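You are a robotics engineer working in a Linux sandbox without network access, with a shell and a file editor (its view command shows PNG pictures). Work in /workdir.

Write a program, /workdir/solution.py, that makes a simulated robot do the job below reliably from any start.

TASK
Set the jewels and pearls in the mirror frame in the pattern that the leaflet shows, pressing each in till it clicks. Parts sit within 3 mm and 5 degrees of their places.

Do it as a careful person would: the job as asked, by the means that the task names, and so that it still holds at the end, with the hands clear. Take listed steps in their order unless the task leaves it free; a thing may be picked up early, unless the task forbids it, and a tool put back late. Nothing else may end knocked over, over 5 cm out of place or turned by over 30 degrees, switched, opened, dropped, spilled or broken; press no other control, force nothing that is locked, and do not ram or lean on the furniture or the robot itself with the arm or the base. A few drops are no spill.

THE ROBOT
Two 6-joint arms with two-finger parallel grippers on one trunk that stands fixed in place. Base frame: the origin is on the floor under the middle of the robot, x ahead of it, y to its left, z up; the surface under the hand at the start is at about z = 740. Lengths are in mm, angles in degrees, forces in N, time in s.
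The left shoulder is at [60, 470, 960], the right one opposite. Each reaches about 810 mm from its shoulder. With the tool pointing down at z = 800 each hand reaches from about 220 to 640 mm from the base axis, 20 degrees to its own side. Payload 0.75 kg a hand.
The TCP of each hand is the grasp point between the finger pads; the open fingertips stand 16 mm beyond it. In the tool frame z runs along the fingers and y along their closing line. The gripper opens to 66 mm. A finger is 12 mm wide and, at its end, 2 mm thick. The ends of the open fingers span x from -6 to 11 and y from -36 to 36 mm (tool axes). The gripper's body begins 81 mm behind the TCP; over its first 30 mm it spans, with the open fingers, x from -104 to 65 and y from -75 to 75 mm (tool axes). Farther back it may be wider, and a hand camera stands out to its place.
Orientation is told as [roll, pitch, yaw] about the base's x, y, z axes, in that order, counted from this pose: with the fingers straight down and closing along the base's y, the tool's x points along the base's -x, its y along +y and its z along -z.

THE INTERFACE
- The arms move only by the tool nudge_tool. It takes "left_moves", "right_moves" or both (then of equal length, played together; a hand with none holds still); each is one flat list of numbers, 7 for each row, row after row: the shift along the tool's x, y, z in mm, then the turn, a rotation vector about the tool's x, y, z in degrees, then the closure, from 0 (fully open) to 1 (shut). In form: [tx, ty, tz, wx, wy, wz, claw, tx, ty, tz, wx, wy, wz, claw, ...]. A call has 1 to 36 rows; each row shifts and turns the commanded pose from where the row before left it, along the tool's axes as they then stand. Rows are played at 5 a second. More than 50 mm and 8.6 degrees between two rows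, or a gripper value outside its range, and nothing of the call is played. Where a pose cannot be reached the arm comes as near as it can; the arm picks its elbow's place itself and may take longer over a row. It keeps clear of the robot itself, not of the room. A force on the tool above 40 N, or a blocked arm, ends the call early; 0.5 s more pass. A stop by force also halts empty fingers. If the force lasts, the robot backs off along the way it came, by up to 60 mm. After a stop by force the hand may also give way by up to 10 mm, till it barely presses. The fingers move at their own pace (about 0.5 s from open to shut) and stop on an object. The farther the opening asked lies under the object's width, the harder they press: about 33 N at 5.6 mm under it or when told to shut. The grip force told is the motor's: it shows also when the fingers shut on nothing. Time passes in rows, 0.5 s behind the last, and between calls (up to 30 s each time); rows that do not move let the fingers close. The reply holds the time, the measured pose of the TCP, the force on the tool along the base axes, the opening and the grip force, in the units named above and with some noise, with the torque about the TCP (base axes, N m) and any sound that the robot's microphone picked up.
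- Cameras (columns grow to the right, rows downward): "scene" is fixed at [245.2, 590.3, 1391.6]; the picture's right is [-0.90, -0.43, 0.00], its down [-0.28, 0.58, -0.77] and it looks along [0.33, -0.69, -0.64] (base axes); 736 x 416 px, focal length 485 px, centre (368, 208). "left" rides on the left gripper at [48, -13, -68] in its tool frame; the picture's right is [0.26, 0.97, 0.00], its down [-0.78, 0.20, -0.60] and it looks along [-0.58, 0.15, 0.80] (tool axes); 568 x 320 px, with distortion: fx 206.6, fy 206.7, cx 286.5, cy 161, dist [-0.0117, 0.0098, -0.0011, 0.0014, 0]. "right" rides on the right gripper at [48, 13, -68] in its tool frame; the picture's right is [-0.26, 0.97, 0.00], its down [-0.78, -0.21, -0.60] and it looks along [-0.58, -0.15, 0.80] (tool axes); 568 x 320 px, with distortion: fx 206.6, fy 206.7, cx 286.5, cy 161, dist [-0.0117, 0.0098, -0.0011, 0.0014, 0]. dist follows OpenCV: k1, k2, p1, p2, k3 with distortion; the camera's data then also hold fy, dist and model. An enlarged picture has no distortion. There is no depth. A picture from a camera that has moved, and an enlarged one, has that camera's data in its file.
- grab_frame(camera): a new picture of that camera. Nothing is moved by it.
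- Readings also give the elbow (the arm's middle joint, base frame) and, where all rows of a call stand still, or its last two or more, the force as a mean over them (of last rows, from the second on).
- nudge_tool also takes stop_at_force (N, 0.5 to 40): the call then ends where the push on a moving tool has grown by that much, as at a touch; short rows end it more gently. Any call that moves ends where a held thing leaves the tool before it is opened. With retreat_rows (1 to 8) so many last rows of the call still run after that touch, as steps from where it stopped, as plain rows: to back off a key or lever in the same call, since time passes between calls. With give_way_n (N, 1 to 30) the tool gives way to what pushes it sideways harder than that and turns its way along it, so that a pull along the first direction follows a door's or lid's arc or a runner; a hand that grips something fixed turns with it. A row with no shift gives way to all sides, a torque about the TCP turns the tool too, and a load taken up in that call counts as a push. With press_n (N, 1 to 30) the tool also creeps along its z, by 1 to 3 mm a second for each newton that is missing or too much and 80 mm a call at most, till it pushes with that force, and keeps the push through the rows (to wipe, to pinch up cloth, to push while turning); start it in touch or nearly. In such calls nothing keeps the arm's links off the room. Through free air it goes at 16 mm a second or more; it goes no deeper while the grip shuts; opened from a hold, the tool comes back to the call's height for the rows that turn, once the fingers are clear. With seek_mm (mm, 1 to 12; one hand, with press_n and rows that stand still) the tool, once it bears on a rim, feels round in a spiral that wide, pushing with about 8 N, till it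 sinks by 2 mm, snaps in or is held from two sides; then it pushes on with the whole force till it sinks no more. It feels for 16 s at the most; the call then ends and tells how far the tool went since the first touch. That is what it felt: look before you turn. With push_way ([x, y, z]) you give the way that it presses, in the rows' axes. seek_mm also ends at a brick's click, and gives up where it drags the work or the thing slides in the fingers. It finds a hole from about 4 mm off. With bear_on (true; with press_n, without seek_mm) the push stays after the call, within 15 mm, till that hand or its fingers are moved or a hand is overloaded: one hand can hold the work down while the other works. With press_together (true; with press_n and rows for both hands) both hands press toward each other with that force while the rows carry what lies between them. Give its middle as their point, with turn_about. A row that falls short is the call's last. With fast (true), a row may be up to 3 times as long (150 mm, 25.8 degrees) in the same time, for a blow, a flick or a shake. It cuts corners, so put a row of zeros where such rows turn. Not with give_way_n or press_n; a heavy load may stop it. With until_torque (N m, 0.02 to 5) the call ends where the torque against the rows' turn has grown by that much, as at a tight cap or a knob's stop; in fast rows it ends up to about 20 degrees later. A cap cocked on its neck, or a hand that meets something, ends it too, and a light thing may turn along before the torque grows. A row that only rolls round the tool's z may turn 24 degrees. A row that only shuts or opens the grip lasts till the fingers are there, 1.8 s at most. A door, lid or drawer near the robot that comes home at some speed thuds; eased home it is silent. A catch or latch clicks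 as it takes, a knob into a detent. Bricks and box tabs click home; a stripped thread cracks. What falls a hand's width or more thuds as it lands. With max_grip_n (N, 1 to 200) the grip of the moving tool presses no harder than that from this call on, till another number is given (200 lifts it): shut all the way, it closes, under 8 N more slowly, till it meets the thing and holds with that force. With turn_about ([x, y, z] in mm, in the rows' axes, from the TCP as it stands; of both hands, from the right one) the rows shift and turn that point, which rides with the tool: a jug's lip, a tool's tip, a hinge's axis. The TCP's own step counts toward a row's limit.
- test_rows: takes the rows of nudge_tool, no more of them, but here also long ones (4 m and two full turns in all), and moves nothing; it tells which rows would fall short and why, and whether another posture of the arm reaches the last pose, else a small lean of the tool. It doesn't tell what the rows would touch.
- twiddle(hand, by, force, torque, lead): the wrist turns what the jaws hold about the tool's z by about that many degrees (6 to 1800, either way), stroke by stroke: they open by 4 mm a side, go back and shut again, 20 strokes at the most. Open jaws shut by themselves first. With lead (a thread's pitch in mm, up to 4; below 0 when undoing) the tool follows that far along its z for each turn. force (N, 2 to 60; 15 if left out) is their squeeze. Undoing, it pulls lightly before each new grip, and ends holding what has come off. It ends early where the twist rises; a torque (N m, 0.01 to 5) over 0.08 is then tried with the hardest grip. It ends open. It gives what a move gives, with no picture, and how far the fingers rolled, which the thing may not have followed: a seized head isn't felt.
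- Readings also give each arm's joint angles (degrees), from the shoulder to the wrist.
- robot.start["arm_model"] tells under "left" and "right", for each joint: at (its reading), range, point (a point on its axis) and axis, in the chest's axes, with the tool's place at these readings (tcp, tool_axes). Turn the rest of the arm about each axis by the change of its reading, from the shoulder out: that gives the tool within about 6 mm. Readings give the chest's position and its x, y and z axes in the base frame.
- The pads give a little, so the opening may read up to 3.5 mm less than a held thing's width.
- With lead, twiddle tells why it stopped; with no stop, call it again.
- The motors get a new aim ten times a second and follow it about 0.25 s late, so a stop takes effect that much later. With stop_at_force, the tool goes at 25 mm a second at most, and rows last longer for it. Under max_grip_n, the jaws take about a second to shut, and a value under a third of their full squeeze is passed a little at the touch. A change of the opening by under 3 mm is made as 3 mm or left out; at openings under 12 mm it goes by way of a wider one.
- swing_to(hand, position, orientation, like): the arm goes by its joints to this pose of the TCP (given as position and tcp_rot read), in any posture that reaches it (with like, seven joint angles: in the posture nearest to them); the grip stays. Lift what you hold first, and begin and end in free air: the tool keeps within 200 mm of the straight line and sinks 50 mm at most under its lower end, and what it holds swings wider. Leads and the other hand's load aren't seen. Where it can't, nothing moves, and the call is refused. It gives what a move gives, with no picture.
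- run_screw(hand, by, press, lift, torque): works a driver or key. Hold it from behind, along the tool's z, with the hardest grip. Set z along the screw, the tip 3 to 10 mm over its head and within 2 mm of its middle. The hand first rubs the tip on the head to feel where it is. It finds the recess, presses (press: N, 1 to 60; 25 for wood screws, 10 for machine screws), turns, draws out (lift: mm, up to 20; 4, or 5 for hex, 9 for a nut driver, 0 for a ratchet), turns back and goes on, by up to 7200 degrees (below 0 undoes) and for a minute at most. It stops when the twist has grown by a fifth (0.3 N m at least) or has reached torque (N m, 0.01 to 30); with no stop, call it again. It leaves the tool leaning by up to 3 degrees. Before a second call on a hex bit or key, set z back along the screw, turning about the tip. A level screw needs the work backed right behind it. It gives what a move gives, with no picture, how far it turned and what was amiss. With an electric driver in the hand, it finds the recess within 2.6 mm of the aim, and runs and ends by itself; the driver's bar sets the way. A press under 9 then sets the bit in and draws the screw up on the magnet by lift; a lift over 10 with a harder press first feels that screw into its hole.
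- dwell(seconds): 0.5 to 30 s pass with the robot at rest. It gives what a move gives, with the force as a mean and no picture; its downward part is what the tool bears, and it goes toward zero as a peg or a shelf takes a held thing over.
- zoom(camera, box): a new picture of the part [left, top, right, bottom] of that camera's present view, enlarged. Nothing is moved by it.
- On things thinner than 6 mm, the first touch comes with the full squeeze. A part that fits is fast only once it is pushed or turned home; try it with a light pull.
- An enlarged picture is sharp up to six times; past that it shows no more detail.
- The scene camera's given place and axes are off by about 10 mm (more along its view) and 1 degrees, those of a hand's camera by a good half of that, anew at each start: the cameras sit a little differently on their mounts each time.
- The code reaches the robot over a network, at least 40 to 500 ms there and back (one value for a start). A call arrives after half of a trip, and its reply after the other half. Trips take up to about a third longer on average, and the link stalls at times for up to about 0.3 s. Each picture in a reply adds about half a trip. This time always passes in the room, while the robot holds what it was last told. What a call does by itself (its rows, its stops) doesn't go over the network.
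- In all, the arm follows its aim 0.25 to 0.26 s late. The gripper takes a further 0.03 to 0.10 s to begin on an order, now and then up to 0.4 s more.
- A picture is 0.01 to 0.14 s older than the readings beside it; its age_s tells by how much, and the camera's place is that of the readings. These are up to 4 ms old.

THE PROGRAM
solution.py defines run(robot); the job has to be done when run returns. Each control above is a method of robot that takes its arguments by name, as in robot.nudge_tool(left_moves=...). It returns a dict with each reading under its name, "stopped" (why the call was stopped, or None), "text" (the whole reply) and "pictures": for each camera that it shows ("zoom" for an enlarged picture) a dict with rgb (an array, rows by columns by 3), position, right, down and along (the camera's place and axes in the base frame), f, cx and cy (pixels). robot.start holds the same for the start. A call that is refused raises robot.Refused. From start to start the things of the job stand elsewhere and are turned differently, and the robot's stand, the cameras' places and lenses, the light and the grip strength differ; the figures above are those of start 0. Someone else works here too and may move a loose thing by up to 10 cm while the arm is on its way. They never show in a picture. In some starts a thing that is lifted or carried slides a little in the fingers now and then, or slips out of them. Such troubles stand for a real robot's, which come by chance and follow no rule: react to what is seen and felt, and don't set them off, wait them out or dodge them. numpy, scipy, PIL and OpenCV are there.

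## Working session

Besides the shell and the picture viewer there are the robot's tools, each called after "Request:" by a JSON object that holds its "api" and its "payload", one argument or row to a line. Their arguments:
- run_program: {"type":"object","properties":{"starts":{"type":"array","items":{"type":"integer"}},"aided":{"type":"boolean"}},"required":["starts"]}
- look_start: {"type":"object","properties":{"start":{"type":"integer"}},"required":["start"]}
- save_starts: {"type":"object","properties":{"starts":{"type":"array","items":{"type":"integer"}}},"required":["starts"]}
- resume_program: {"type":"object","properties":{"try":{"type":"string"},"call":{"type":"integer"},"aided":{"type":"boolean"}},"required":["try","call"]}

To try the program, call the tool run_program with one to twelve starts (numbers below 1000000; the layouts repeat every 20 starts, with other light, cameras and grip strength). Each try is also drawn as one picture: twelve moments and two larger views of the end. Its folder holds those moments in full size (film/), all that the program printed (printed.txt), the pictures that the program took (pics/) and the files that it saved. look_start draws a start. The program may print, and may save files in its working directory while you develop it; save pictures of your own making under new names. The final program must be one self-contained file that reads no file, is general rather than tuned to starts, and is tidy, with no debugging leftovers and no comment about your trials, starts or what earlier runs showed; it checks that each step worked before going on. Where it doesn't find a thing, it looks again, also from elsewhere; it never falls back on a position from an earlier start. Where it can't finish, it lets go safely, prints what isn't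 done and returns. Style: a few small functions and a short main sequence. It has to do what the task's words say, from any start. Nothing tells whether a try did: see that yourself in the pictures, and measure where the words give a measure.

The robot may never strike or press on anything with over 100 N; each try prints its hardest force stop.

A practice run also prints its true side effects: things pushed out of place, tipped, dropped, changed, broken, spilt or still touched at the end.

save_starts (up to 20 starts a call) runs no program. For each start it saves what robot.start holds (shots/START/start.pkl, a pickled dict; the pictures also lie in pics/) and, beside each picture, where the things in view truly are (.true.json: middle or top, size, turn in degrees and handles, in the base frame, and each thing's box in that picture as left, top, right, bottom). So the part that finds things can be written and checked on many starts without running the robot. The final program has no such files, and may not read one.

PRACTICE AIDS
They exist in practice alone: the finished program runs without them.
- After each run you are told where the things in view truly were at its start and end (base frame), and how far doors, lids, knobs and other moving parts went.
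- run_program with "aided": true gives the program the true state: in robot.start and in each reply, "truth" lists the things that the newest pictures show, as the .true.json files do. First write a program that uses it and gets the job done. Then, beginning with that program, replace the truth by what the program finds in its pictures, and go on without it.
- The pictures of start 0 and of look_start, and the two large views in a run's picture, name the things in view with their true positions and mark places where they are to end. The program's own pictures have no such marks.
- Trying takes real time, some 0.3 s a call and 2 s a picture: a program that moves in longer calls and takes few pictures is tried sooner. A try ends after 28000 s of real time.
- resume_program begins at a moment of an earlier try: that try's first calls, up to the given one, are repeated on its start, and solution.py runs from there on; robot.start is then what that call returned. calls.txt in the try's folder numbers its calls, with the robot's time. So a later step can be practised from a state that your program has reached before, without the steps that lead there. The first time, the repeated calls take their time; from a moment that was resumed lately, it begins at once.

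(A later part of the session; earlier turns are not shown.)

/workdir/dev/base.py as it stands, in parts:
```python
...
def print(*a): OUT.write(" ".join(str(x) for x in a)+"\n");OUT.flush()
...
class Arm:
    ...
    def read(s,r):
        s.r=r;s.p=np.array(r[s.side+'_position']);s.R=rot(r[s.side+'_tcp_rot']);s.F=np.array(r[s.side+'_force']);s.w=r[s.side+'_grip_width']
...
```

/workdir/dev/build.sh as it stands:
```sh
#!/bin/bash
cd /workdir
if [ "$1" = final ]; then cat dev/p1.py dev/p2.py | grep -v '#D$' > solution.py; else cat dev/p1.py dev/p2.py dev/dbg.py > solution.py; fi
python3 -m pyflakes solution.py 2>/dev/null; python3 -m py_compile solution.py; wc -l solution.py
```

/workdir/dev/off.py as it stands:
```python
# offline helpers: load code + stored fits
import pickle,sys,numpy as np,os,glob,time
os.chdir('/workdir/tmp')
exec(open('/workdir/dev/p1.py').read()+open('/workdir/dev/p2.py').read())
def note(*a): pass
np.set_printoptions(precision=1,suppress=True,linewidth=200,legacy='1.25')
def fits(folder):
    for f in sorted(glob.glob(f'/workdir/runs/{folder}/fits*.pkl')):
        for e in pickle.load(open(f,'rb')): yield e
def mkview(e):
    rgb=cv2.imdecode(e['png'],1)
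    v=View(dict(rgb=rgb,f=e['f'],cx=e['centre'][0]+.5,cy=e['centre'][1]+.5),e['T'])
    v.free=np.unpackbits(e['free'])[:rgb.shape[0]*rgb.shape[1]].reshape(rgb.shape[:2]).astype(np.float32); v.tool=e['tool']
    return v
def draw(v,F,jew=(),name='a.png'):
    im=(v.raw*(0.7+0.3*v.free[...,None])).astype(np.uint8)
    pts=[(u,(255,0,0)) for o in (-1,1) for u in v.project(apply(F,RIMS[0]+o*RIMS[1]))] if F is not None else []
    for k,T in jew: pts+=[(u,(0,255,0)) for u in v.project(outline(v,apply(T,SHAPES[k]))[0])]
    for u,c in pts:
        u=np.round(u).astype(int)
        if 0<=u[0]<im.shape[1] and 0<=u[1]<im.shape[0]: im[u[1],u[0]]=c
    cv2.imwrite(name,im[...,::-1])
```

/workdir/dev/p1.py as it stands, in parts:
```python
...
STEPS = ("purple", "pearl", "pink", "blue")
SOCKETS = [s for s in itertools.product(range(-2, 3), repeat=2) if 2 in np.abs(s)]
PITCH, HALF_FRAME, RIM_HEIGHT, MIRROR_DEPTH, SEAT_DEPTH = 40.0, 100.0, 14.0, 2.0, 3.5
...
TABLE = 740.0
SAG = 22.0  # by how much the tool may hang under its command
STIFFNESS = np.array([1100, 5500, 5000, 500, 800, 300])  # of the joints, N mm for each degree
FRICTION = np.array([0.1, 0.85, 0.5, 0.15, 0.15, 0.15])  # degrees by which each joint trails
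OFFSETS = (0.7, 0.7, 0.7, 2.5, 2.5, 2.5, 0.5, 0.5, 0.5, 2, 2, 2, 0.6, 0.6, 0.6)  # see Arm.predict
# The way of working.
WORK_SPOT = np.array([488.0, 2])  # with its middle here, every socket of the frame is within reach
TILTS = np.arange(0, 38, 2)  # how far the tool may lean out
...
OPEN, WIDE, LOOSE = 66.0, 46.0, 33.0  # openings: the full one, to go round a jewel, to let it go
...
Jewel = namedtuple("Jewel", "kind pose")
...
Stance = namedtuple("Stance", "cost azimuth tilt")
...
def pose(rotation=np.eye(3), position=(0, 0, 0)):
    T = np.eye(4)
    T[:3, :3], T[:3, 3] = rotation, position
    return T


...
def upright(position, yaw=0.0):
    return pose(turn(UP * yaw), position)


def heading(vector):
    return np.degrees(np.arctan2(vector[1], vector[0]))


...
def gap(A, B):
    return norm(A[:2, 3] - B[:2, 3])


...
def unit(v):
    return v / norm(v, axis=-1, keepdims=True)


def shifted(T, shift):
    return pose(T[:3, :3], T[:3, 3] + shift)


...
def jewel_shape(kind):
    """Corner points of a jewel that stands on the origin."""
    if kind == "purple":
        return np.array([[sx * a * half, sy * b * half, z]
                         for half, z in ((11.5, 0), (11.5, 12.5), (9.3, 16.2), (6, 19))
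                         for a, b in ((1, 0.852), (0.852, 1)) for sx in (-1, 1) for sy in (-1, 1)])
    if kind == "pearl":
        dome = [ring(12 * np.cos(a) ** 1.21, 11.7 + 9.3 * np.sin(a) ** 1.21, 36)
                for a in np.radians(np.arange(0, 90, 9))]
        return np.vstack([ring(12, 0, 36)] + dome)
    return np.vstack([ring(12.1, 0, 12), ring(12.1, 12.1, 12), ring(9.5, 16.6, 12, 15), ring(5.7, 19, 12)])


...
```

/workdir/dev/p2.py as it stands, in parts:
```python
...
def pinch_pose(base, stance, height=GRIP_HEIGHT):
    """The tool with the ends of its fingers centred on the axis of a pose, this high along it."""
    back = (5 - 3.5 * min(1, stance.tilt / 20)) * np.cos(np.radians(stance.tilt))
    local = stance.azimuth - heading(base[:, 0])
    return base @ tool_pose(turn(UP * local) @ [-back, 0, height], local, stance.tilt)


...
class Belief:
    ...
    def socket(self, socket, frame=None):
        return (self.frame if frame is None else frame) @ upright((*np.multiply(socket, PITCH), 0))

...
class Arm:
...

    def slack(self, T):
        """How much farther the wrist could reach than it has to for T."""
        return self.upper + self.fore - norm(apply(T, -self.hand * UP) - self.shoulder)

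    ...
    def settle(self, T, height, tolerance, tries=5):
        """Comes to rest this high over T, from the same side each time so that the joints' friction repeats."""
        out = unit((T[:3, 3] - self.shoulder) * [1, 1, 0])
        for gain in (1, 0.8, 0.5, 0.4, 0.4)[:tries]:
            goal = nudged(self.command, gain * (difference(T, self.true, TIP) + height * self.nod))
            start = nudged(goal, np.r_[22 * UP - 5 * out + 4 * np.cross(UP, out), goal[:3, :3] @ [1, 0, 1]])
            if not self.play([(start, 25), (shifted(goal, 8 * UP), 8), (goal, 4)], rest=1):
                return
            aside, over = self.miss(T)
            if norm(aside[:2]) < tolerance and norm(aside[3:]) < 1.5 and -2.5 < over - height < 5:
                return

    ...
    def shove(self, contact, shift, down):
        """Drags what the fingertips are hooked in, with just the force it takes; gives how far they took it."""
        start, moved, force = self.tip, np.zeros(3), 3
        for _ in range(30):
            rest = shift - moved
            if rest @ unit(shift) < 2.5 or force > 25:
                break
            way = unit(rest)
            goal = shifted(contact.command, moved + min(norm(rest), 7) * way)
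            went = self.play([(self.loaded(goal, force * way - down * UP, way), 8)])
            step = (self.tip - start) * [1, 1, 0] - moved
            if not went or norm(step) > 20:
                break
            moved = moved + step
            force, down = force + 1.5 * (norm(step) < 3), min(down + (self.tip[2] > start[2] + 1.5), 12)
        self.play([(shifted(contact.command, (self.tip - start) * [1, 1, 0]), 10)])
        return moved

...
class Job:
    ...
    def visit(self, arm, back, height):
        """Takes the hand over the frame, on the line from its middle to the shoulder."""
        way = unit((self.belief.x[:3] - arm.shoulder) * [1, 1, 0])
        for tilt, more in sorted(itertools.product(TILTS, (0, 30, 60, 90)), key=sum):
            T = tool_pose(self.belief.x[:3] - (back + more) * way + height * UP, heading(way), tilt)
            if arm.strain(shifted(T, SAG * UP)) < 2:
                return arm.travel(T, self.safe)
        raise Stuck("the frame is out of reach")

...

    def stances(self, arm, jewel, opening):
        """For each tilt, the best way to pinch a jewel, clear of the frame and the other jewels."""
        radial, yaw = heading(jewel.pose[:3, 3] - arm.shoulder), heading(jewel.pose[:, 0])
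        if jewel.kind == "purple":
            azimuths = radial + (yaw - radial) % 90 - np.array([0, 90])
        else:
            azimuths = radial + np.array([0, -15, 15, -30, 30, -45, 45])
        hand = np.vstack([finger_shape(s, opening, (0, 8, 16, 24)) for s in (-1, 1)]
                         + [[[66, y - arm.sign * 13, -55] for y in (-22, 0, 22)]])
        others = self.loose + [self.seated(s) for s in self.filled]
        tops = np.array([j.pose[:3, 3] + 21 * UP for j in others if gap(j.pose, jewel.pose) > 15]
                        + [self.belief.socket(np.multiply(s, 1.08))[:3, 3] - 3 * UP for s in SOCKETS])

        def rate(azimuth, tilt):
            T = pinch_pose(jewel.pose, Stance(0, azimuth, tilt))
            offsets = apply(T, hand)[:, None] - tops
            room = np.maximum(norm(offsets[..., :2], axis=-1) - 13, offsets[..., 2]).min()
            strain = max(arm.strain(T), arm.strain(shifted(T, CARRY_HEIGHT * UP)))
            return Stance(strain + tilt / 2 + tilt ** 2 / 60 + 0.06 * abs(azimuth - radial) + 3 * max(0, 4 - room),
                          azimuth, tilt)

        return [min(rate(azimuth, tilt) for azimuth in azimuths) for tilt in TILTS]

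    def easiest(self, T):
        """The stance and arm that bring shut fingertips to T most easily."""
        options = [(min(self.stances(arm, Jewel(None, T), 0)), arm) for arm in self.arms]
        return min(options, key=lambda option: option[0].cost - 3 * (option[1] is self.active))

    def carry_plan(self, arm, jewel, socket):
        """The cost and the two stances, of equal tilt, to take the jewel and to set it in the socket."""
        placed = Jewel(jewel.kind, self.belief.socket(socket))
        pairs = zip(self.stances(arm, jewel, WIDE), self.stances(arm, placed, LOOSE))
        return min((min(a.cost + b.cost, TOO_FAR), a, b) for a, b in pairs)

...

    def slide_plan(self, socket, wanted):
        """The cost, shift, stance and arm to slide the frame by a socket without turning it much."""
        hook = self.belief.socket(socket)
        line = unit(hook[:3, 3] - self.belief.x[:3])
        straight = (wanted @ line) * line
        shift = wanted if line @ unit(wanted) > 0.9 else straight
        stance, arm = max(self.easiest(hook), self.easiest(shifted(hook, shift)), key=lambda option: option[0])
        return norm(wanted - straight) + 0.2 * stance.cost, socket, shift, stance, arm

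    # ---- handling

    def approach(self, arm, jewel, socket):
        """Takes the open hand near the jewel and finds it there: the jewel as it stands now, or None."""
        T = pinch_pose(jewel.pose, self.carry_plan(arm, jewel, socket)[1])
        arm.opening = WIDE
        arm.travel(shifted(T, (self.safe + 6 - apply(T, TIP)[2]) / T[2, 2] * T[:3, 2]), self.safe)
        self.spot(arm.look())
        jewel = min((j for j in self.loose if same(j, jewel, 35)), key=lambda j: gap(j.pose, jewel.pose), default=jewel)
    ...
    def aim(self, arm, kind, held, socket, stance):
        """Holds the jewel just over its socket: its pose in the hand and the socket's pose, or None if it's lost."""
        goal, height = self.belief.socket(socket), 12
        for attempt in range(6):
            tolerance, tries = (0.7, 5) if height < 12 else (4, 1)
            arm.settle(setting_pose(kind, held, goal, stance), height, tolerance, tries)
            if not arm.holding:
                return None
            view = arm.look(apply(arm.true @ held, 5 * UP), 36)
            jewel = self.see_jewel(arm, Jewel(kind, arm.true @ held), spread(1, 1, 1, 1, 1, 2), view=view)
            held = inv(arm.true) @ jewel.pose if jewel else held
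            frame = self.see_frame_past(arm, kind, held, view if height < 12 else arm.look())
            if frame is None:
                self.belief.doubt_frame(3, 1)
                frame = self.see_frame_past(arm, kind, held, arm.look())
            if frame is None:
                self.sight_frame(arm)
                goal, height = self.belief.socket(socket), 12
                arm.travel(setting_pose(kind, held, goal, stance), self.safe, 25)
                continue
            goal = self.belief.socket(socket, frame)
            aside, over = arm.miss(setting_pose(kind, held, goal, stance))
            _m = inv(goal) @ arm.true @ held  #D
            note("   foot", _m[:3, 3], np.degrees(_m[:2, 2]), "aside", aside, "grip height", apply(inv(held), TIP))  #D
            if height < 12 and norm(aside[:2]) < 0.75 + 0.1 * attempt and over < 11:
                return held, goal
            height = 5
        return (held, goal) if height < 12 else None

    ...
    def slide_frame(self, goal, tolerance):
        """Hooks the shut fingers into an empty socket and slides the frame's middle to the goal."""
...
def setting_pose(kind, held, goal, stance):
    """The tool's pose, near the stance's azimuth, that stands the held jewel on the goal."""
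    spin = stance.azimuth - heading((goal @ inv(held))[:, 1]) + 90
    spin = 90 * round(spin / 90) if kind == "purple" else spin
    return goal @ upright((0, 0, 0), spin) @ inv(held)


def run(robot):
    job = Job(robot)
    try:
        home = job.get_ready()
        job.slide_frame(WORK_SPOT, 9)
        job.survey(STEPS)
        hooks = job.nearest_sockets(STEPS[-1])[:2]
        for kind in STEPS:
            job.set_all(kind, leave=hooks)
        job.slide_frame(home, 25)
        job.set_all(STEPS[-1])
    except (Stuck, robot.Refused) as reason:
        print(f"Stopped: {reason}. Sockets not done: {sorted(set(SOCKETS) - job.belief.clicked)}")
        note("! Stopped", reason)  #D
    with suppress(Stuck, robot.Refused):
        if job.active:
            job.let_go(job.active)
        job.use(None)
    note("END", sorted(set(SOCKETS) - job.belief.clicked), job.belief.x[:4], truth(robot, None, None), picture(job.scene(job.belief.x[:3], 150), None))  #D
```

View /workdir/runs/012_start11/film.png

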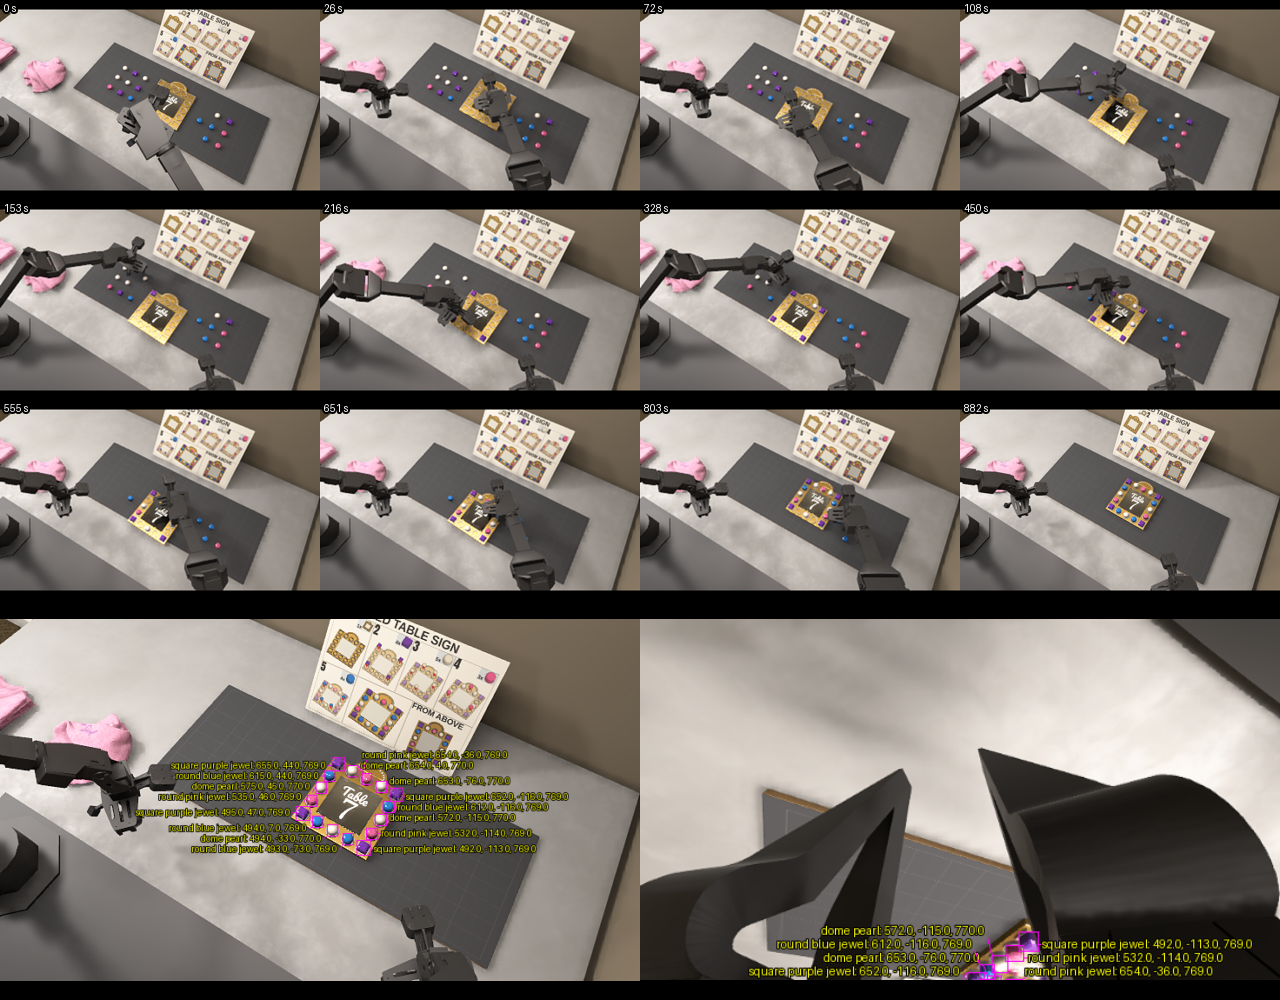

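```bash
cd /workdir; cat > dev/m13.py <<'EOF'
import re,glob,sys,numpy as np
np.set_printoptions(precision=1,suppress=True,linewidth=200)
def vec(s): return np.array([float(x) for x in re.search(r'\[([^\]]*)\]',s).group(1).split()])
rows=[]
for d in sorted(glob.glob('/workdir/runs/%s_start*'%sys.argv[1])):
    for l in open(d+'/out.txt').read().split('\n'):
        if l.startswith('====='): head=l[6:]; naim=0; nmiss=0; lands=[]; Fs=None; nset=0
        elif l.startswith('take'): tilt=int(l.split('t')[-1][:-1])
        elif l.startswith('.'):
            tip=vec(l); F=vec(l[l.index(' F ['):])
            if l.startswith('.settle'): nset+=1
            if l.startswith('.push') and 'snap' in l and Fs is None: Fs=F[2]
        elif l.startswith('   miss'): nmiss+=1
        elif l.startswith('   foot'): naim+=1; gh=vec(l[l.index('grip'):])[2]
        elif l.startswith('   touched') or l.startswith('   sunk'):
            sh=np.array([60,470 if 'left' in head else -470]); out=(tip[:2]-sh); out/=np.linalg.norm(out); R=np.array([[*out,0],[-out[1],out[0],0],[0,0,1]])
            lands.append(R@vec(l))
        elif l.startswith('   pressed ') and 'home' not in l:
            rows.append(dict(s='%s %-36s t%2d miss%d aim%d set%d gh%.1f %s | %s %s'%(d[-7:],head[:36],tilt,nmiss,naim,nset,gh,' '.join(map(str,lands)),l.split()[1],Fs),ok='True' in l,lands=lands,Fs=Fs,kind=head.split()[1],nset=nset,naim=naim,nmiss=nmiss,gh=gh))
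for r in rows:
    if not r['ok'] or len(r['lands'])>2 or np.hypot(*r['lands'][0][:2])>1.8 or len(sys.argv)>2: print(r['s'])
for k in ('purple','pearl','pink','blue'):
    R=[r for r in rows if r['kind']==k]; T=np.array([r['lands'][0] for r in R]); S=np.array([r['lands'][1] for r in R])
    print(k,len(R),'fail',sum(not r['ok'] for r in R),'touch',T.mean(0),T.std(0),'sunk',S.mean(0),S.std(0),'Fs',np.percentile([r['Fs'] for r in R if r['Fs']],[0,50,90,100]),'n',np.mean([[r['nset'],r['naim'],r['nmiss'],r['gh']] for r in R],0))
EOF
python3 dev/m13.py 012; awk '/===== slide/{n++} n==1{print} ' runs/012_start11/out.txt | cut -c1-140 | head -30
```

```text
start11 left pearl [612.4 284.9] (2, 1)      t22 miss2 aim2 set5 gh6.7 [2.8 0.  0.8] [-0.9 -0.1 -2.5] | True 14.1
start11 left pearl [549.2 282.8] (0, 2)      t 0 miss2 aim3 set14 gh4.8 [1.8 0.2 0.2] [ 0.5 -0.2 -1.9] | True 18.5
start11 right pink [ 554.2 -288.5] (2, 0)    t30 miss2 aim2 set4 gh7.4 [ 1.8 -0.6 -1.3] [ 1.  -0.4 -2.7] | False None
start11 left blue [487.4 162.3] (1, 2)       t 8 miss2 aim2 set8 gh6.8 [ 1.7 -0.6  0.2] [-0.1  0.4 -3.8] | False None
_start7 left purple [618.9 228.7] (-2, -2)   t26 miss4 aim3 set16 gh4.9 [ 0.9 -0.5 -2.8] [ 0.4 -0.6 -3.8] | False None
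_start7 left pearl [616.5 288.1] (0, -2)     t34 miss2 aim3 set9 gh6.9 [ 2.1 -0.7  0.2] [ 0.4  0.2 -2.7] | True 18.4
_start7 left pearl [551.2 282.6] (-2, 0)     t 2 miss3 aim7 set28 gh6.4 [4.4 0.1 1. ] [ 2.8 -0.2 -0.1] [-0.1  0.1 -2.6] [ 0.6  0.3 -3.3] | True 21.7
_start7 left pearl [548.5 224.3] (0, 2)      t 0 miss2 aim6 set20 gh5.1 [2.9 0.5 0.9] [2.7 0.6 0.3] [ 0.1  0.1 -2.7] [-0.  -0.1 -3. ] | True 19.7
_start7 right blue [ 558.2 -235.5] (1, -2)   t10 miss2 aim2 set8 gh6.3 [ 2.1  0.1 -0.4] [ 0.2 -0.3 -2.4] | True 16.1
purple 8 fail 1 touch [ 0.3  0.1 -2.9] [0.6 0.6 0.7] sunk [ 0.3  0.1 -3.3] [0.6 0.7 0.7] Fs [15.4 17.8 19.7 22. ] n [9.  2.5 2.4 7. ]
pearl 10 fail 0 touch [ 1.9  0.1 -0.5] [1.2 0.3 1.4] sunk [ 0.7  0.  -2. ] [1.2 0.2 1.1] Fs [12.1 17.2 21.  21.7] n [10.9  3.2  2.3  6.1]
pink 6 fail 1 touch [ 0.7 -0.1 -2.4] [0.8 0.3 0.6] sunk [ 0.9 -0.1 -3. ] [0.2 0.3 0.2] Fs [16.5 17.1 19.  20.1] n [6.8 2.  2.3 8. ]
blue 8 fail 1 touch [ 1.  -0.2 -2.5] [0.6 0.2 1.4] sunk [ 0.4 -0.2 -3.3] [0.5 0.3 0.5] Fs [14.3 17.  17.6 18.1] n [7.8 2.  2.4 7. ]
===== slide [-75.3  10.3   0. ] [563.3  -8.3 764.7  -0.5]
   hook (-2, 0) [-75.3  10.3   0. ] (10 az48 t14) right
.travel r 29 tip [478.3  -7.1 799.9] lag [-3.3  2.1  2.4  0.2  0.1  0.4] F [-12.5 -13.1   0.9] w 33.00
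   frame [ 1.3 -1.4  0.3  0.7  0.3  0. ] 0.51 d006
.settle r 32 tip [485.7 -10.  769. ] lag [-1.9  0.6  0.9 -0.2  0.2 -0.3] F [-11.  -12.7   2.6] w 0.00
.touch r 33 tip [485.8  -9.4 767.8] lag [-1.3  1.8  2.2  0.1  0.  -0.2] F [-11.  -11.1   1.6] w 0.00
.touch r 34 tip [485.9  -9.8 766.6] lag [-0.5  1.8  3.5  0.2 -0.1 -0.2] F [-4.5 -5.   2.4] w 0.00
.touch r 35 tip [484.7 -11.3 761.7] lag [-1.3  1.   1.3  0.1  0.4 -0.1] F [-12.2 -12.3   1.9] w 0.00
.touch r 36 tip [486.1 -10.4 762.1] lag [ 0.6  2.4  4.1  0.5 -0.  -0.1] F [-2.7 -3.2  3. ] w 0.00
.shove r 37 tip [478.7 -10.9 761.7] lag [13.  -9.2 -6.7 -0.2 -0.2 -1.3] F [14.1 13.5 -1. ] w 0.00
.shove r 38 tip [473.  -10.9 761.6] lag [14.9 -9.1 -6.9 -0.1 -0.3 -1.4] F [18.2 16.3 -3.3] w 0.00
.shove r 39 tip [470.4 -12.7 763.1] lag [ 18.  -10.9  -5.5   0.   -0.5  -1.7] F [18.6 14.7 -3.1] w 0.00
.shove r 40 tip [468.7 -13.6 763.7] lag [ 19.  -10.4  -5.    0.   -0.4  -1.8] F [18.7 14.  -2.1] w 0.00
.shove r 40 tip [443.7  -0.4 763.3] lag [ 4.3 -0.7 -3.1  0.1 -0.1 -0.4] F [ 5.7  6.7 -1.9] w 0.00
.shove r 41 tip [441.9  -0.1 758. ] lag [-1.2  1.5 -3.2  0.1  0.5  0.2] F [ 5.6  7.8 -1.2] w 0.00
.rise r 43 tip [448.3   5.9 790.7] lag [ -5.1  -4.9 -17.9  -1.3   1.4   0.1] F [ 1.3  0.7 -4.9] w 0.00
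.rise r 44 tip [451.8  10.2 804.3] lag [ -4.   -3.7 -18.6  -1.4   1.3   0. ] F [ 2.5  1.9 -4.3] w 0.00
.travel r 45 tip [519.7 -47.  851.4] lag [-1.2 -1.2 -8.3 -0.6  1.  -0.4] F [-5.5 -4.5 -2.4] w 33.00
   frame [ 5.2 -0.6  0.7 -0.  -0.   0.7] 0.49 d007
.travel r 47 tip [528.9 -36.3 800.7] lag [-0.9  0.7  1.7 -0.3  0.3 -0.4] F [-12.9  -9.8   0.9] w 33.00
   frame [ 0.3 -0.3  0.1  0.   0.   0.1] 0.51 d008
```

```bash
cd /workdir; for s in 7 11; do awk '/===== /{f=($0 ~ /pearl/)} f{print}' runs/012_start$s/out.txt | grep -A9 "   foot" | grep -B1 "^.touch\|touched\|sunk" | grep -v "^--" | cut -c1-128; done | head -90
```

```text
   foot [ 0.4 -1.2  3. ] [-0.6  0. ] aside [ 0.2  0.6  0.  -0.2  0.4  0. ] grip height [-2.7 -0.6  6.9]
.touch l 356 tip [489.8 -80.3 774.9] lag [ 0.4 -0.8  6.5 -0.4 -0.3  0. ] F [-7.9  9.7  2.3] w 22.10
.touch l 356 tip [489.1 -79.8 772.4] lag [ 0.2 -0.9  6.5 -0.4 -0.3  0. ] F [-3.7  3.5  2.1] w 22.10
.touch l 357 tip [490.  -80.9 772.6] lag [ 1.5 -2.4  9.2 -0.8 -0.6  0. ] F [ 0.3 -1.1  2.2] w 22.10
   touched [ 0.7 -2.1  0.2]
.push l 359 tip [489.7 -79.  769.7] lag [ 7.6 -9.1 23.4 -2.6 -1.9  0.3] F [ 3.2 -5.   7.7] w 22.10
   sunk [ 0.4 -0.2 -2.7] pear(489,-88,771 y-154 t2)
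   foot [ 0.6 -0.9  4.6] [-0.4  0.1] aside [ 0.4  0.2  0.  -0.1  0.1  0.2] grip height [-0.4  0.4  7.5]
.touch l 399 tip [570.9  38.9 776.7] lag [-0.9 -0.   5.8 -0.8  0.1  0.1] F [-6.6  5.3  2.2] w 22.00
.touch l 400 tip [570.4  39.6 772.3] lag [-0.9  0.3  3.9 -0.5  0.1  0.1] F [-10.5   8.9   3.3] w 22.00
.touch l 400 tip [569.7  40.  770.3] lag [-1.1  0.2  4.3 -0.5  0.1  0.1] F [-13.5  11.3   2.8] w 22.00
.touch l 401 tip [570.2  39.9 770.1] lag [-0.2 -0.4  6.6 -0.6 -0.2  0.2] F [0.4 1.6 5. ] w 22.00
.touch l 402 tip [570.2  40.  770. ] lag [ 0.4 -0.7  9.  -0.7 -0.1  0.2] F [-16.1  11.3   6.6] w 22.00
   touched [ 0.8 -0.8 -2.5]
.push l 404 tip [570.2  40.3 769.6] lag [ 7.3 -7.  22.3 -2.4 -1.7  0.6] F [ 8.5 -5.6 10.8] w 22.00
   sunk [ 0.8 -0.5 -3. ] pear(569,32,771 y-129 t1)
   foot [ 1.3 -1.9  4.5] [-0.3  0.3] aside [-0.4  0.7  0.  -0.   0.  -0.2] grip height [-3.1  1.3  5.5]
.touch l 474 tip [409.2   1.5 773.1] lag [-0.6 -0.7  4.2 -0.3  0.1  0.3] F [-7.  10.   2.1] w 22.20
.touch l 474 tip [409.8   0.  773.2] lag [ 0.5 -2.7  6.8 -0.6 -0.5  0.2] F [-0.1  0.3  3.2] w 22.20
.touch l 475 tip [409.7   0.3 772.7] lag [ 0.9 -3.1  8.8 -0.7 -0.6  0.2] F [-9.3 12.2  4.7] w 22.20
.touch l 476 tip [410.3  -0.5 772.3] lag [ 2.  -4.5 10.9 -1.1 -0.9  0.2] F [ 5.3 -6.1 10.8] w 22.20
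.touch l 477 tip [410.4  -0.2 771.8] lag [ 2.5 -4.9 12.9 -1.3 -1.   0.3] F [-0.8  0.8  9.7] w 22.10
   touched [ 2.7 -3.5  1. ]
.push l 478 tip [409.2   0.9 770.8] lag [ 3.3 -7.  15.6 -1.7 -1.2  0.6] F [-6.8  9.2  9.1] w 22.10
   sunk [ 1.5 -2.4 -0.1] pear(410,-7,773 y-127 t9)
   foot [ 0.9 -1.8  6.2] [-0.4  0.6] aside [ 0.3  0.2  0.   0.1  0.  -0.3] grip height [-4.5  1.8  6.4]
.touch l 504 tip [407.3   3.3 774.6] lag [-0.1 -3.   7.1 -0.8 -0.5  0.3] F [ 2.5 -3.5  2.7] w 22.00
.touch l 504 tip [406.3   4.1 771.4] lag [-0.6 -2.7  6.3 -0.8 -0.4  0.3] F [-3.   3.1  2.3] w 22.00
.touch l 505 tip [406.6   4.6 770. ] lag [ 0.1 -2.9  7.4 -0.8 -0.5  0.3] F [-10.1  13.3   4.1] w 22.00
.touch l 506 tip [406.6   4.5 769.5] lag [ 0.6 -3.6  9.4 -0.9 -0.6  0.3] F [-9.7 13.6  6.3] w 22.00
.touch l 507 tip [406.7   4.6 769.1] lag [ 1.1 -4.2 11.5 -1.1 -0.6  0.3] F [-7.3 11.1  8.2] w 22.00
   touched [ 0.   0.1 -2.6]
.push l 508 tip [407.3   4.1 768.4] lag [ 4.5 -9.2 19.4 -1.9 -1.1  0.4] F [-7.9  9.5 14.3] w 22.00
   sunk [ 0.6 -0.3 -3.3] pear(408,-5,771 y-127 t6)
   foot [ 2.  -1.3  5. ] [-0.3  0.4] aside [-0.8  0.2  0.   0.1 -0.1  0.1] grip height [-3.   1.9  4.5]
.touch l 568 tip [488.3  83.3 771.2] lag [-0.7  0.4  1.  -0.5  0.1  0.1] F [-12.9  11.4   1.6] w 22.60
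.touch l 569 tip [488.8  82.6 771.1] lag [ 0.4 -0.7  3.5 -0.7 -0.1  0.1] F [-5.2  4.9  4. ] w 22.60
.touch l 570 tip [488.9  82.5 771.1] lag [ 1.  -1.4  5.9 -0.6 -0.5  0.1] F [-1.6  2.2  4.8] w 22.60
.touch l 571 tip [488.9  82.5 771. ] lag [ 1.6 -1.9  8.3 -0.8 -0.7  0.1] F [-2.1  2.   7.6] w 22.60
.touch l 572 tip [489.1  82.3 771. ] lag [ 2.4 -2.7 10.8 -1.  -0.9  0.1] F [-3.4  3.8 11.1] w 22.60
   touched [ 2.5 -1.6  0.9]
.push l 573 tip [489.   82.4 770.4] lag [ 4.7 -5.1 14.2 -1.4 -1.3  0.1] F [ 4.  -3.9  9.7] w 22.60
   sunk [ 2.4 -1.4  0.3] pear(491,73,773 y-106 t5)
   foot [ 1.8 -1.5  9.1] [-0.6  1. ] aside [ 0.3 -0.5  0.   0.4 -0.1  0. ] grip height [-3.7  2.1  5.1]
.touch l 586 tip [487.1  84.  775.8] lag [-0.9  0.   3.6 -0.7 -0.3  0.2] F [-4.6  4.7  2. ] w 22.40
.touch l 587 tip [484.9  85.  770.4] lag [-2.6  0.4  0.5 -0.4  0.   0.2] F [-12.4  11.7   1.1] w 22.40
.touch l 588 tip [484.9  84.9 770.5] lag [-2.1 -0.2  3.1 -0.5 -0.1  0.2] F [-7.2  7.2  2.5] w 22.40
.touch l 589 tip [485.6  84.2 768.8] lag [-0.7 -1.5  4.  -0.6 -0.2  0.2] F [-11.8  11.2   3.1] w 22.40
.touch l 590 tip [485.9  83.9 768.6] lag [ 0.1 -2.2  6.3 -0.7 -0.3  0.2] F [-3.2  3.6  5. ] w 22.40
.touch l 591 tip [486.   84.1 767.8] lag [ 0.8 -2.5  8.  -0.8 -0.5  0.2] F [-12.3  11.5   6.4] w 22.40
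   touched [ 0.2 -0.  -2.7]
.push l 592 tip [485.7  84.1 767.6] lag [ 4.  -6.3 16.6 -1.6 -1.3  0.2] F [ 3.6 -2.7 13.8] w 22.40
   sunk [-0.1 -0.1 -3. ] pear(488,75,770 y-107 t5)
   foot [0.3 0.9 4. ] [-0.5 -0.3] aside [ 0.6 -0.2  0.  -0.1  0.3 -0.1] grip height [-0.1  0.   6.5]
.touch r 636 tip [569.8 -38.4 773.9] lag [-6.8  3.9  1.1  0.1  0.2  0.1] F [-10.2  -8.1   3.4] w 22.10
.touch r 637 tip [569.8 -38.4 772.3] lag [-6.2  4.3  2.   0.   0.2  0.2] F [-9.5 -6.   1.9] w 22.10
.touch r 638 tip [570.1 -38.3 772.3] lag [-5.3  4.8  4.5  0.3  0.   0.2] F [-3.3 -1.5  2.8] w 22.10
   touched [1.1 1.1 0.4]
.push r 640 tip [568.7 -39.9 769.7] lag [-0.2  9.4 16.   1.2 -1.  -0. ] F [-0.9 -1.   8.6] w 22.20
   sunk [-0.4 -0.6 -2.2] pear(567,-48,771 y-55 t4)
   foot [0.8 1.  3.9] [-0.3 -0.1] aside [ 0.  -0.2  0.   0.2  0.1 -0.3] grip height [-1.7 -0.7  6.1]
.touch r 294 tip [556.1 -40.2 774.7] lag [ 1.3  1.9  3.5  0.2 -0.1  0. ] F [-4.4 -2.7  3.3] w 22.40
.touch r 295 tip [554.5 -40.4 771.4] lag [0.3 2.2 2.9 0.4 0.2 0. ] F [-9.5 -8.3  1.9] w 22.40
.touch r 296 tip [554.3 -41.8 768.6] lag [0.6 1.3 2.7 0.4 0.3 0. ] F [-6.6 -5.3  2.5] w 22.10
.touch r 297 tip [554.5 -41.7 768.5] lag [1.3 1.9 5.  0.6 0.  0. ] F [-5.8 -4.3  4.6] w 22.10
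   touched [ 0.3  0.5 -2. ]
.push r 299 tip [554.2 -42.2 768.1] lag [ 7.1  7.2 16.9  1.6 -1.4  0. ] F [-8.8 -5.9  9.9] w 22.10
   sunk [ 0.1 -0.  -2.3] pear(553,-47,771 y-70 t1)
   foot [ 1.1 -1.   5.4] [-0.5  0.6] aside [-0.2 -0.1  0.   0.2  0.2 -0.1] grip height [-1.1  0.5  5.6]
.touch l 345 tip [473.8 -76.8 774.2] lag [  1.2   9.  -14.    1.9   0.   -0.1] F [-3.5  5.5  2.2] w 22.60
.touch l 346 tip [473.8 -77.  773.3] lag [  1.6   8.2 -12.4   1.7  -0.1  -0.1] F [-6.5  9.2  1.8] w 22.60
.touch l 347 tip [473.  -75.6 770.2] lag [  1.2   9.1 -13.1   1.8  -0.   -0.1] F [-6.   9.2  1.8] w 22.60
.touch l 348 tip [472.9 -75.4 767.4] lag [  1.5   8.8 -13.4   1.8  -0.1  -0.1] F [-6.   7.7  2.5] w 22.60
.touch l 348 tip [473.1 -75.6 767.1] lag [  2.1   8.  -11.2   1.6  -0.2  -0.1] F [-1.2  1.8  3.9] w 22.60
   touched [ 1.  -0.6 -2.8]
.push l 350 tip [472.6 -75.1 766.4] lag [ 7.2  0.9  4.5 -0.3 -1.7 -0.2] F [-0.5 -0.1  9.6] w 22.60
   sunk [ 0.4 -0.1 -3.5] pear(470,-81,771 y-114 t0)
   foot [ 0.4 -0.9  3. ] [-0.6  0.3] aside [ 0.3  0.4  0.   0.1  0.4 -0. ] grip height [0.3 0.1 6.7]
.touch l 385 tip [560.4  38.9 772.1] lag [  0.9   8.8 -11.4   1.9   0.3   0. ] F [-14.2  13.1   1.7] w 22.10
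.touch l 386 tip [561.3  38.5 772.2] lag [ 2.2  8.  -8.7  1.6 -0.1  0. ] F [-0.4  0.6  3.1] w 22.10
.touch l 387 tip [561.5  38.3 771.9] lag [ 3.   7.3 -6.5  1.4 -0.2  0.2] F [ 6.1 -5.3  6.7] w 22.10
.touch l 387 tip [561.3  38.5 771.9] lag [ 3.3  7.  -4.   1.4 -0.4 -0.1] F [-13.5  13.2   6.4] w 22.10
   touched [ 2.1 -1.8  0.8]
.push l 389 tip [558.7  40.8 768.7] lag [ 6.3  4.2  3.3  0.6 -1.3 -0.2] F [-10.3   9.1   9.1] w 22.10
   sunk [-0.7  0.5 -2.5] pear(557,34,771 y-114 t6)
   foot [ 0.4 -0.9  3. ] [-0.3 -0.2] aside [ 0.3  0.2  0.  -0.5  0.1 -0. ] grip height [-2.8  1.3  5.8]
.touch l 422 tip [395.8   8.  772.2] lag [  2.6   8.2 -10.    1.5  -0.2  -0.1] F [ 0.2 -1.6  2. ] w 22.60
.touch l 422 tip [394.9  10.  769.8] lag [  2.2   9.5 -10.    1.8  -0.1  -0.1] F [-9.7 16.1  1.3] w 22.60
.touch l 423 tip [395.1  10.3 768.3] lag [ 2.9  9.2 -9.   1.7 -0.2 -0.1] F [0.1 1.4 3.5] w 22.60
   touched [ 0.2 -0.5 -1.2]
```

```bash
cd /workdir; python3 - <<'EOF'
p='/workdir/dev/p2.py'; s=open(p).read()
def rep(a,b,n=1):
    global s
    assert s.count(a)>=1,a
    assert n==0 or s.count(a)==n,(a,s.count(a))
    s=s.replace(a,b)
rep('''    def stances(self, arm, jewel, opening):
        """For each tilt, the best way to pinch a jewel, clear of the frame and the other jewels."""
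        radial, yaw = heading(jewel.pose[:3, 3] - arm.shoulder), heading(jewel.pose[:, 0])
        if jewel.kind == "purple":''','''    def stances(self, arm, base, opening, square):
        """For each tilt, the best way to pinch at base, clear of the frame and the jewels, and square to it if told."""
        radial, yaw = heading(arm.outward(base)), heading(base[:, 0])
        if square:''')
rep("if gap(j.pose, jewel.pose) > 15]","if gap(j.pose, base) > 15]")
rep("T = pinch_pose(jewel.pose, Stance(0, azimuth, tilt))","T = pinch_pose(base, Stance(0, azimuth, tilt))")
rep('''    def easiest(self, T):''','''    def easiest(self, T, square=False):''')
rep("self.stances(arm, Jewel(None, T), 0)","self.stances(arm, T, 0, square)")
rep('''        placed = Jewel(jewel.kind, self.belief.socket(socket))
        pairs = zip(self.stances(arm, jewel, WIDE), self.stances(arm, placed, LOOSE))
''','''        pairs = zip(self.stances(arm, jewel.pose, WIDE, jewel.kind in SQUARE),
                    self.stances(arm, self.belief.socket(socket), LOOSE, jewel.kind in SQUARE))
''')
rep('''spin = 90 * round(spin / 90) if kind == "purple" else spin''','''spin = 90 * round(spin / 90) if kind in SQUARE else spin''')
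a=s.index("    def slide_plan("); b=s.index("    # ---- handling")
s=s[:a]+'''    def slide_plan(self, socket, wanted):
        """The cost, shift, stance and arm to slide the frame by a socket without turning it much.

        A socket that leads is drawn the whole way. Any other is moved along its line through the
        frame's middle, and only part of the way if that line points aside.
        """
        hook = self.belief.socket(socket)[:3, 3]
        line = unit(hook - self.belief.x[:3])
        cosine = line @ unit(wanted)
        shift = wanted if cosine > 0.9 else norm(wanted) * cosine ** 5 * line
        stance, arm = max((self.easiest(upright(end, heading(shift)), square=True) for end in (hook, hook + shift)),
                          key=lambda option: option[0])
        return norm(np.cross(wanted, line)) + 0.2 * stance.cost, socket, shift, stance, arm

'''+s[b:]
rep('''    def slack(self, T):''','''    def outward(self, T):
        return unit((T[:3, 3] - self.shoulder) * [1, 1, 0])

    def slack(self, T):''')
rep('''        out = unit((T[:3, 3] - self.shoulder) * [1, 1, 0])
        for gain''','''        out = self.outward(T)
        for gain''')
rep("way = unit((self.belief.x[:3] - arm.shoulder) * [1, 1, 0])","way = arm.outward(self.belief.frame)")
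rep("            goal = self.belief.socket(socket, frame)\n            aside","            goal = shifted(self.belief.socket(socket, frame), -CREEP * arm.outward(goal))\n            aside")
rep("job.slide_frame(home, 25)","job.slide_frame(home, 15)")
rep("min(down + (self.tip[2] > start[2] + 1.5), 12)","min(down + 1.5 * (self.tip[2] > start[2] + 1), 12)")
open(p,'w').write(s)
p='/workdir/dev/p1.py'; s=open(p).read()
rep('SOCKETS = [','SQUARE = ("purple",)\nSOCKETS = [')
rep('    if kind == "purple":\n        return np.array([[sx','    if kind in SQUARE:\n        return np.array([[sx')
rep("SAG = 22.0  # by how much the tool may hang under its command\n","SAG = 22.0  # by how much the tool may hang under its command\nCREEP = 1.0  # by how much it creeps outward as it touches down\n")
rep("WORK_SPOT = np.array([488.0, 2])","WORK_SPOT = np.array([489.0, 2])")
open(p,'w').write(s)
EOF
dev/build.sh; python3 dev/m12.py | tail -8; python3 - <<'EOF'
import glob,os
print(sorted(os.listdir('/workdir/shots'))[:30]); print(os.listdir('/workdir/shots/3'), os.listdir('/workdir/shots/3/pics') if os.path.isdir('/workdir/shots/3/pics') else '')
EOF
```

```text
1288 solution.py
560 | -35 | 500 t16 | 500 t 0 | 500 t 0 | 500 t 0 | 500 t 2 |  84 t34 |  66 t30 |  25 t16 |  33 t20
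[(14.436235969497595, (-2, 0), array([-67.,  12.,   0.]), Stance(cost=12.181179847487972, azimuth=79.84573341979976, tilt=14), <__main__.Arm object at 0x7f9d7b72efd0>), (21.00168211038917, (-2, 1), array([-67.,  12.,   0.]), Stance(cost=8.857487519454889, azimuth=-10.154266580200243, tilt=10), <__main__.Arm object at 0x7f9d64d62ba0>), (38.90419416394822, (-2, 2), array([-17.9,  17.9,   0. ]), Stance(cost=0.06660599344052912, azimuth=-44.99999999999999, tilt=0), <__main__.Arm object at 0x7f9d64d62ba0>)] 0.2156686782836914
(22.30081285411287, (-2, 1), array([ 47. , -23.5,  -0. ]), Stance(cost=6.408869328074234, azimuth=-26.56505117707799, tilt=8)) left
(39.20090566616136, (-2, -1), array([22.3, 11.1, -0. ]), Stance(cost=1.4666142883250843, azimuth=26.56505117707799, tilt=0)) right
(56.946633171491925, (1, -2), array([ 1.9, -3.8,  0. ]), Stance(cost=7.460736647485715, azimuth=26.565051177078004, tilt=10)) right
(65.89090508149108, (1, 2), array([0.1, 0.2, 0. ]), Stance(cost=7.4607366474857155, azimuth=-26.565051177077997, tilt=10)) left
0.0 65.36963155712829 0.0
0.0 70.56691337172617 0.0
['0', '1', '10', '11', '12', '13', '14', '15', '16', '17', '18', '19', '2', '3', '4', '5', '6', '7', '8', '9']
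['start.pkl', 'pics'] ['000_scene.png', '000_left.json', '000_left.png', '000_scene.json', '000_scene.true.json', '000_right.true.json', '000_right.png', '000_left.true.json', '000_right.json']
```

```bash
cd /workdir && wc -l dev/p1.py dev/p2.py dev/dbg.py solution.py && ls runs | tail -20
```

```text
   493 dev/p1.py
   743 dev/p2.py
    52 dev/dbg.py
  1288 solution.py
  2576 total
006_start5
007_start0
007_start3
007_start8
008_start0
009_start0
009_start3
009_start8
010_start0
010_start3
011_start1
011_start10
011_start2
011_start4
011_start5
011_start6
011_start7
011_start9
012_start11
012_start7
```

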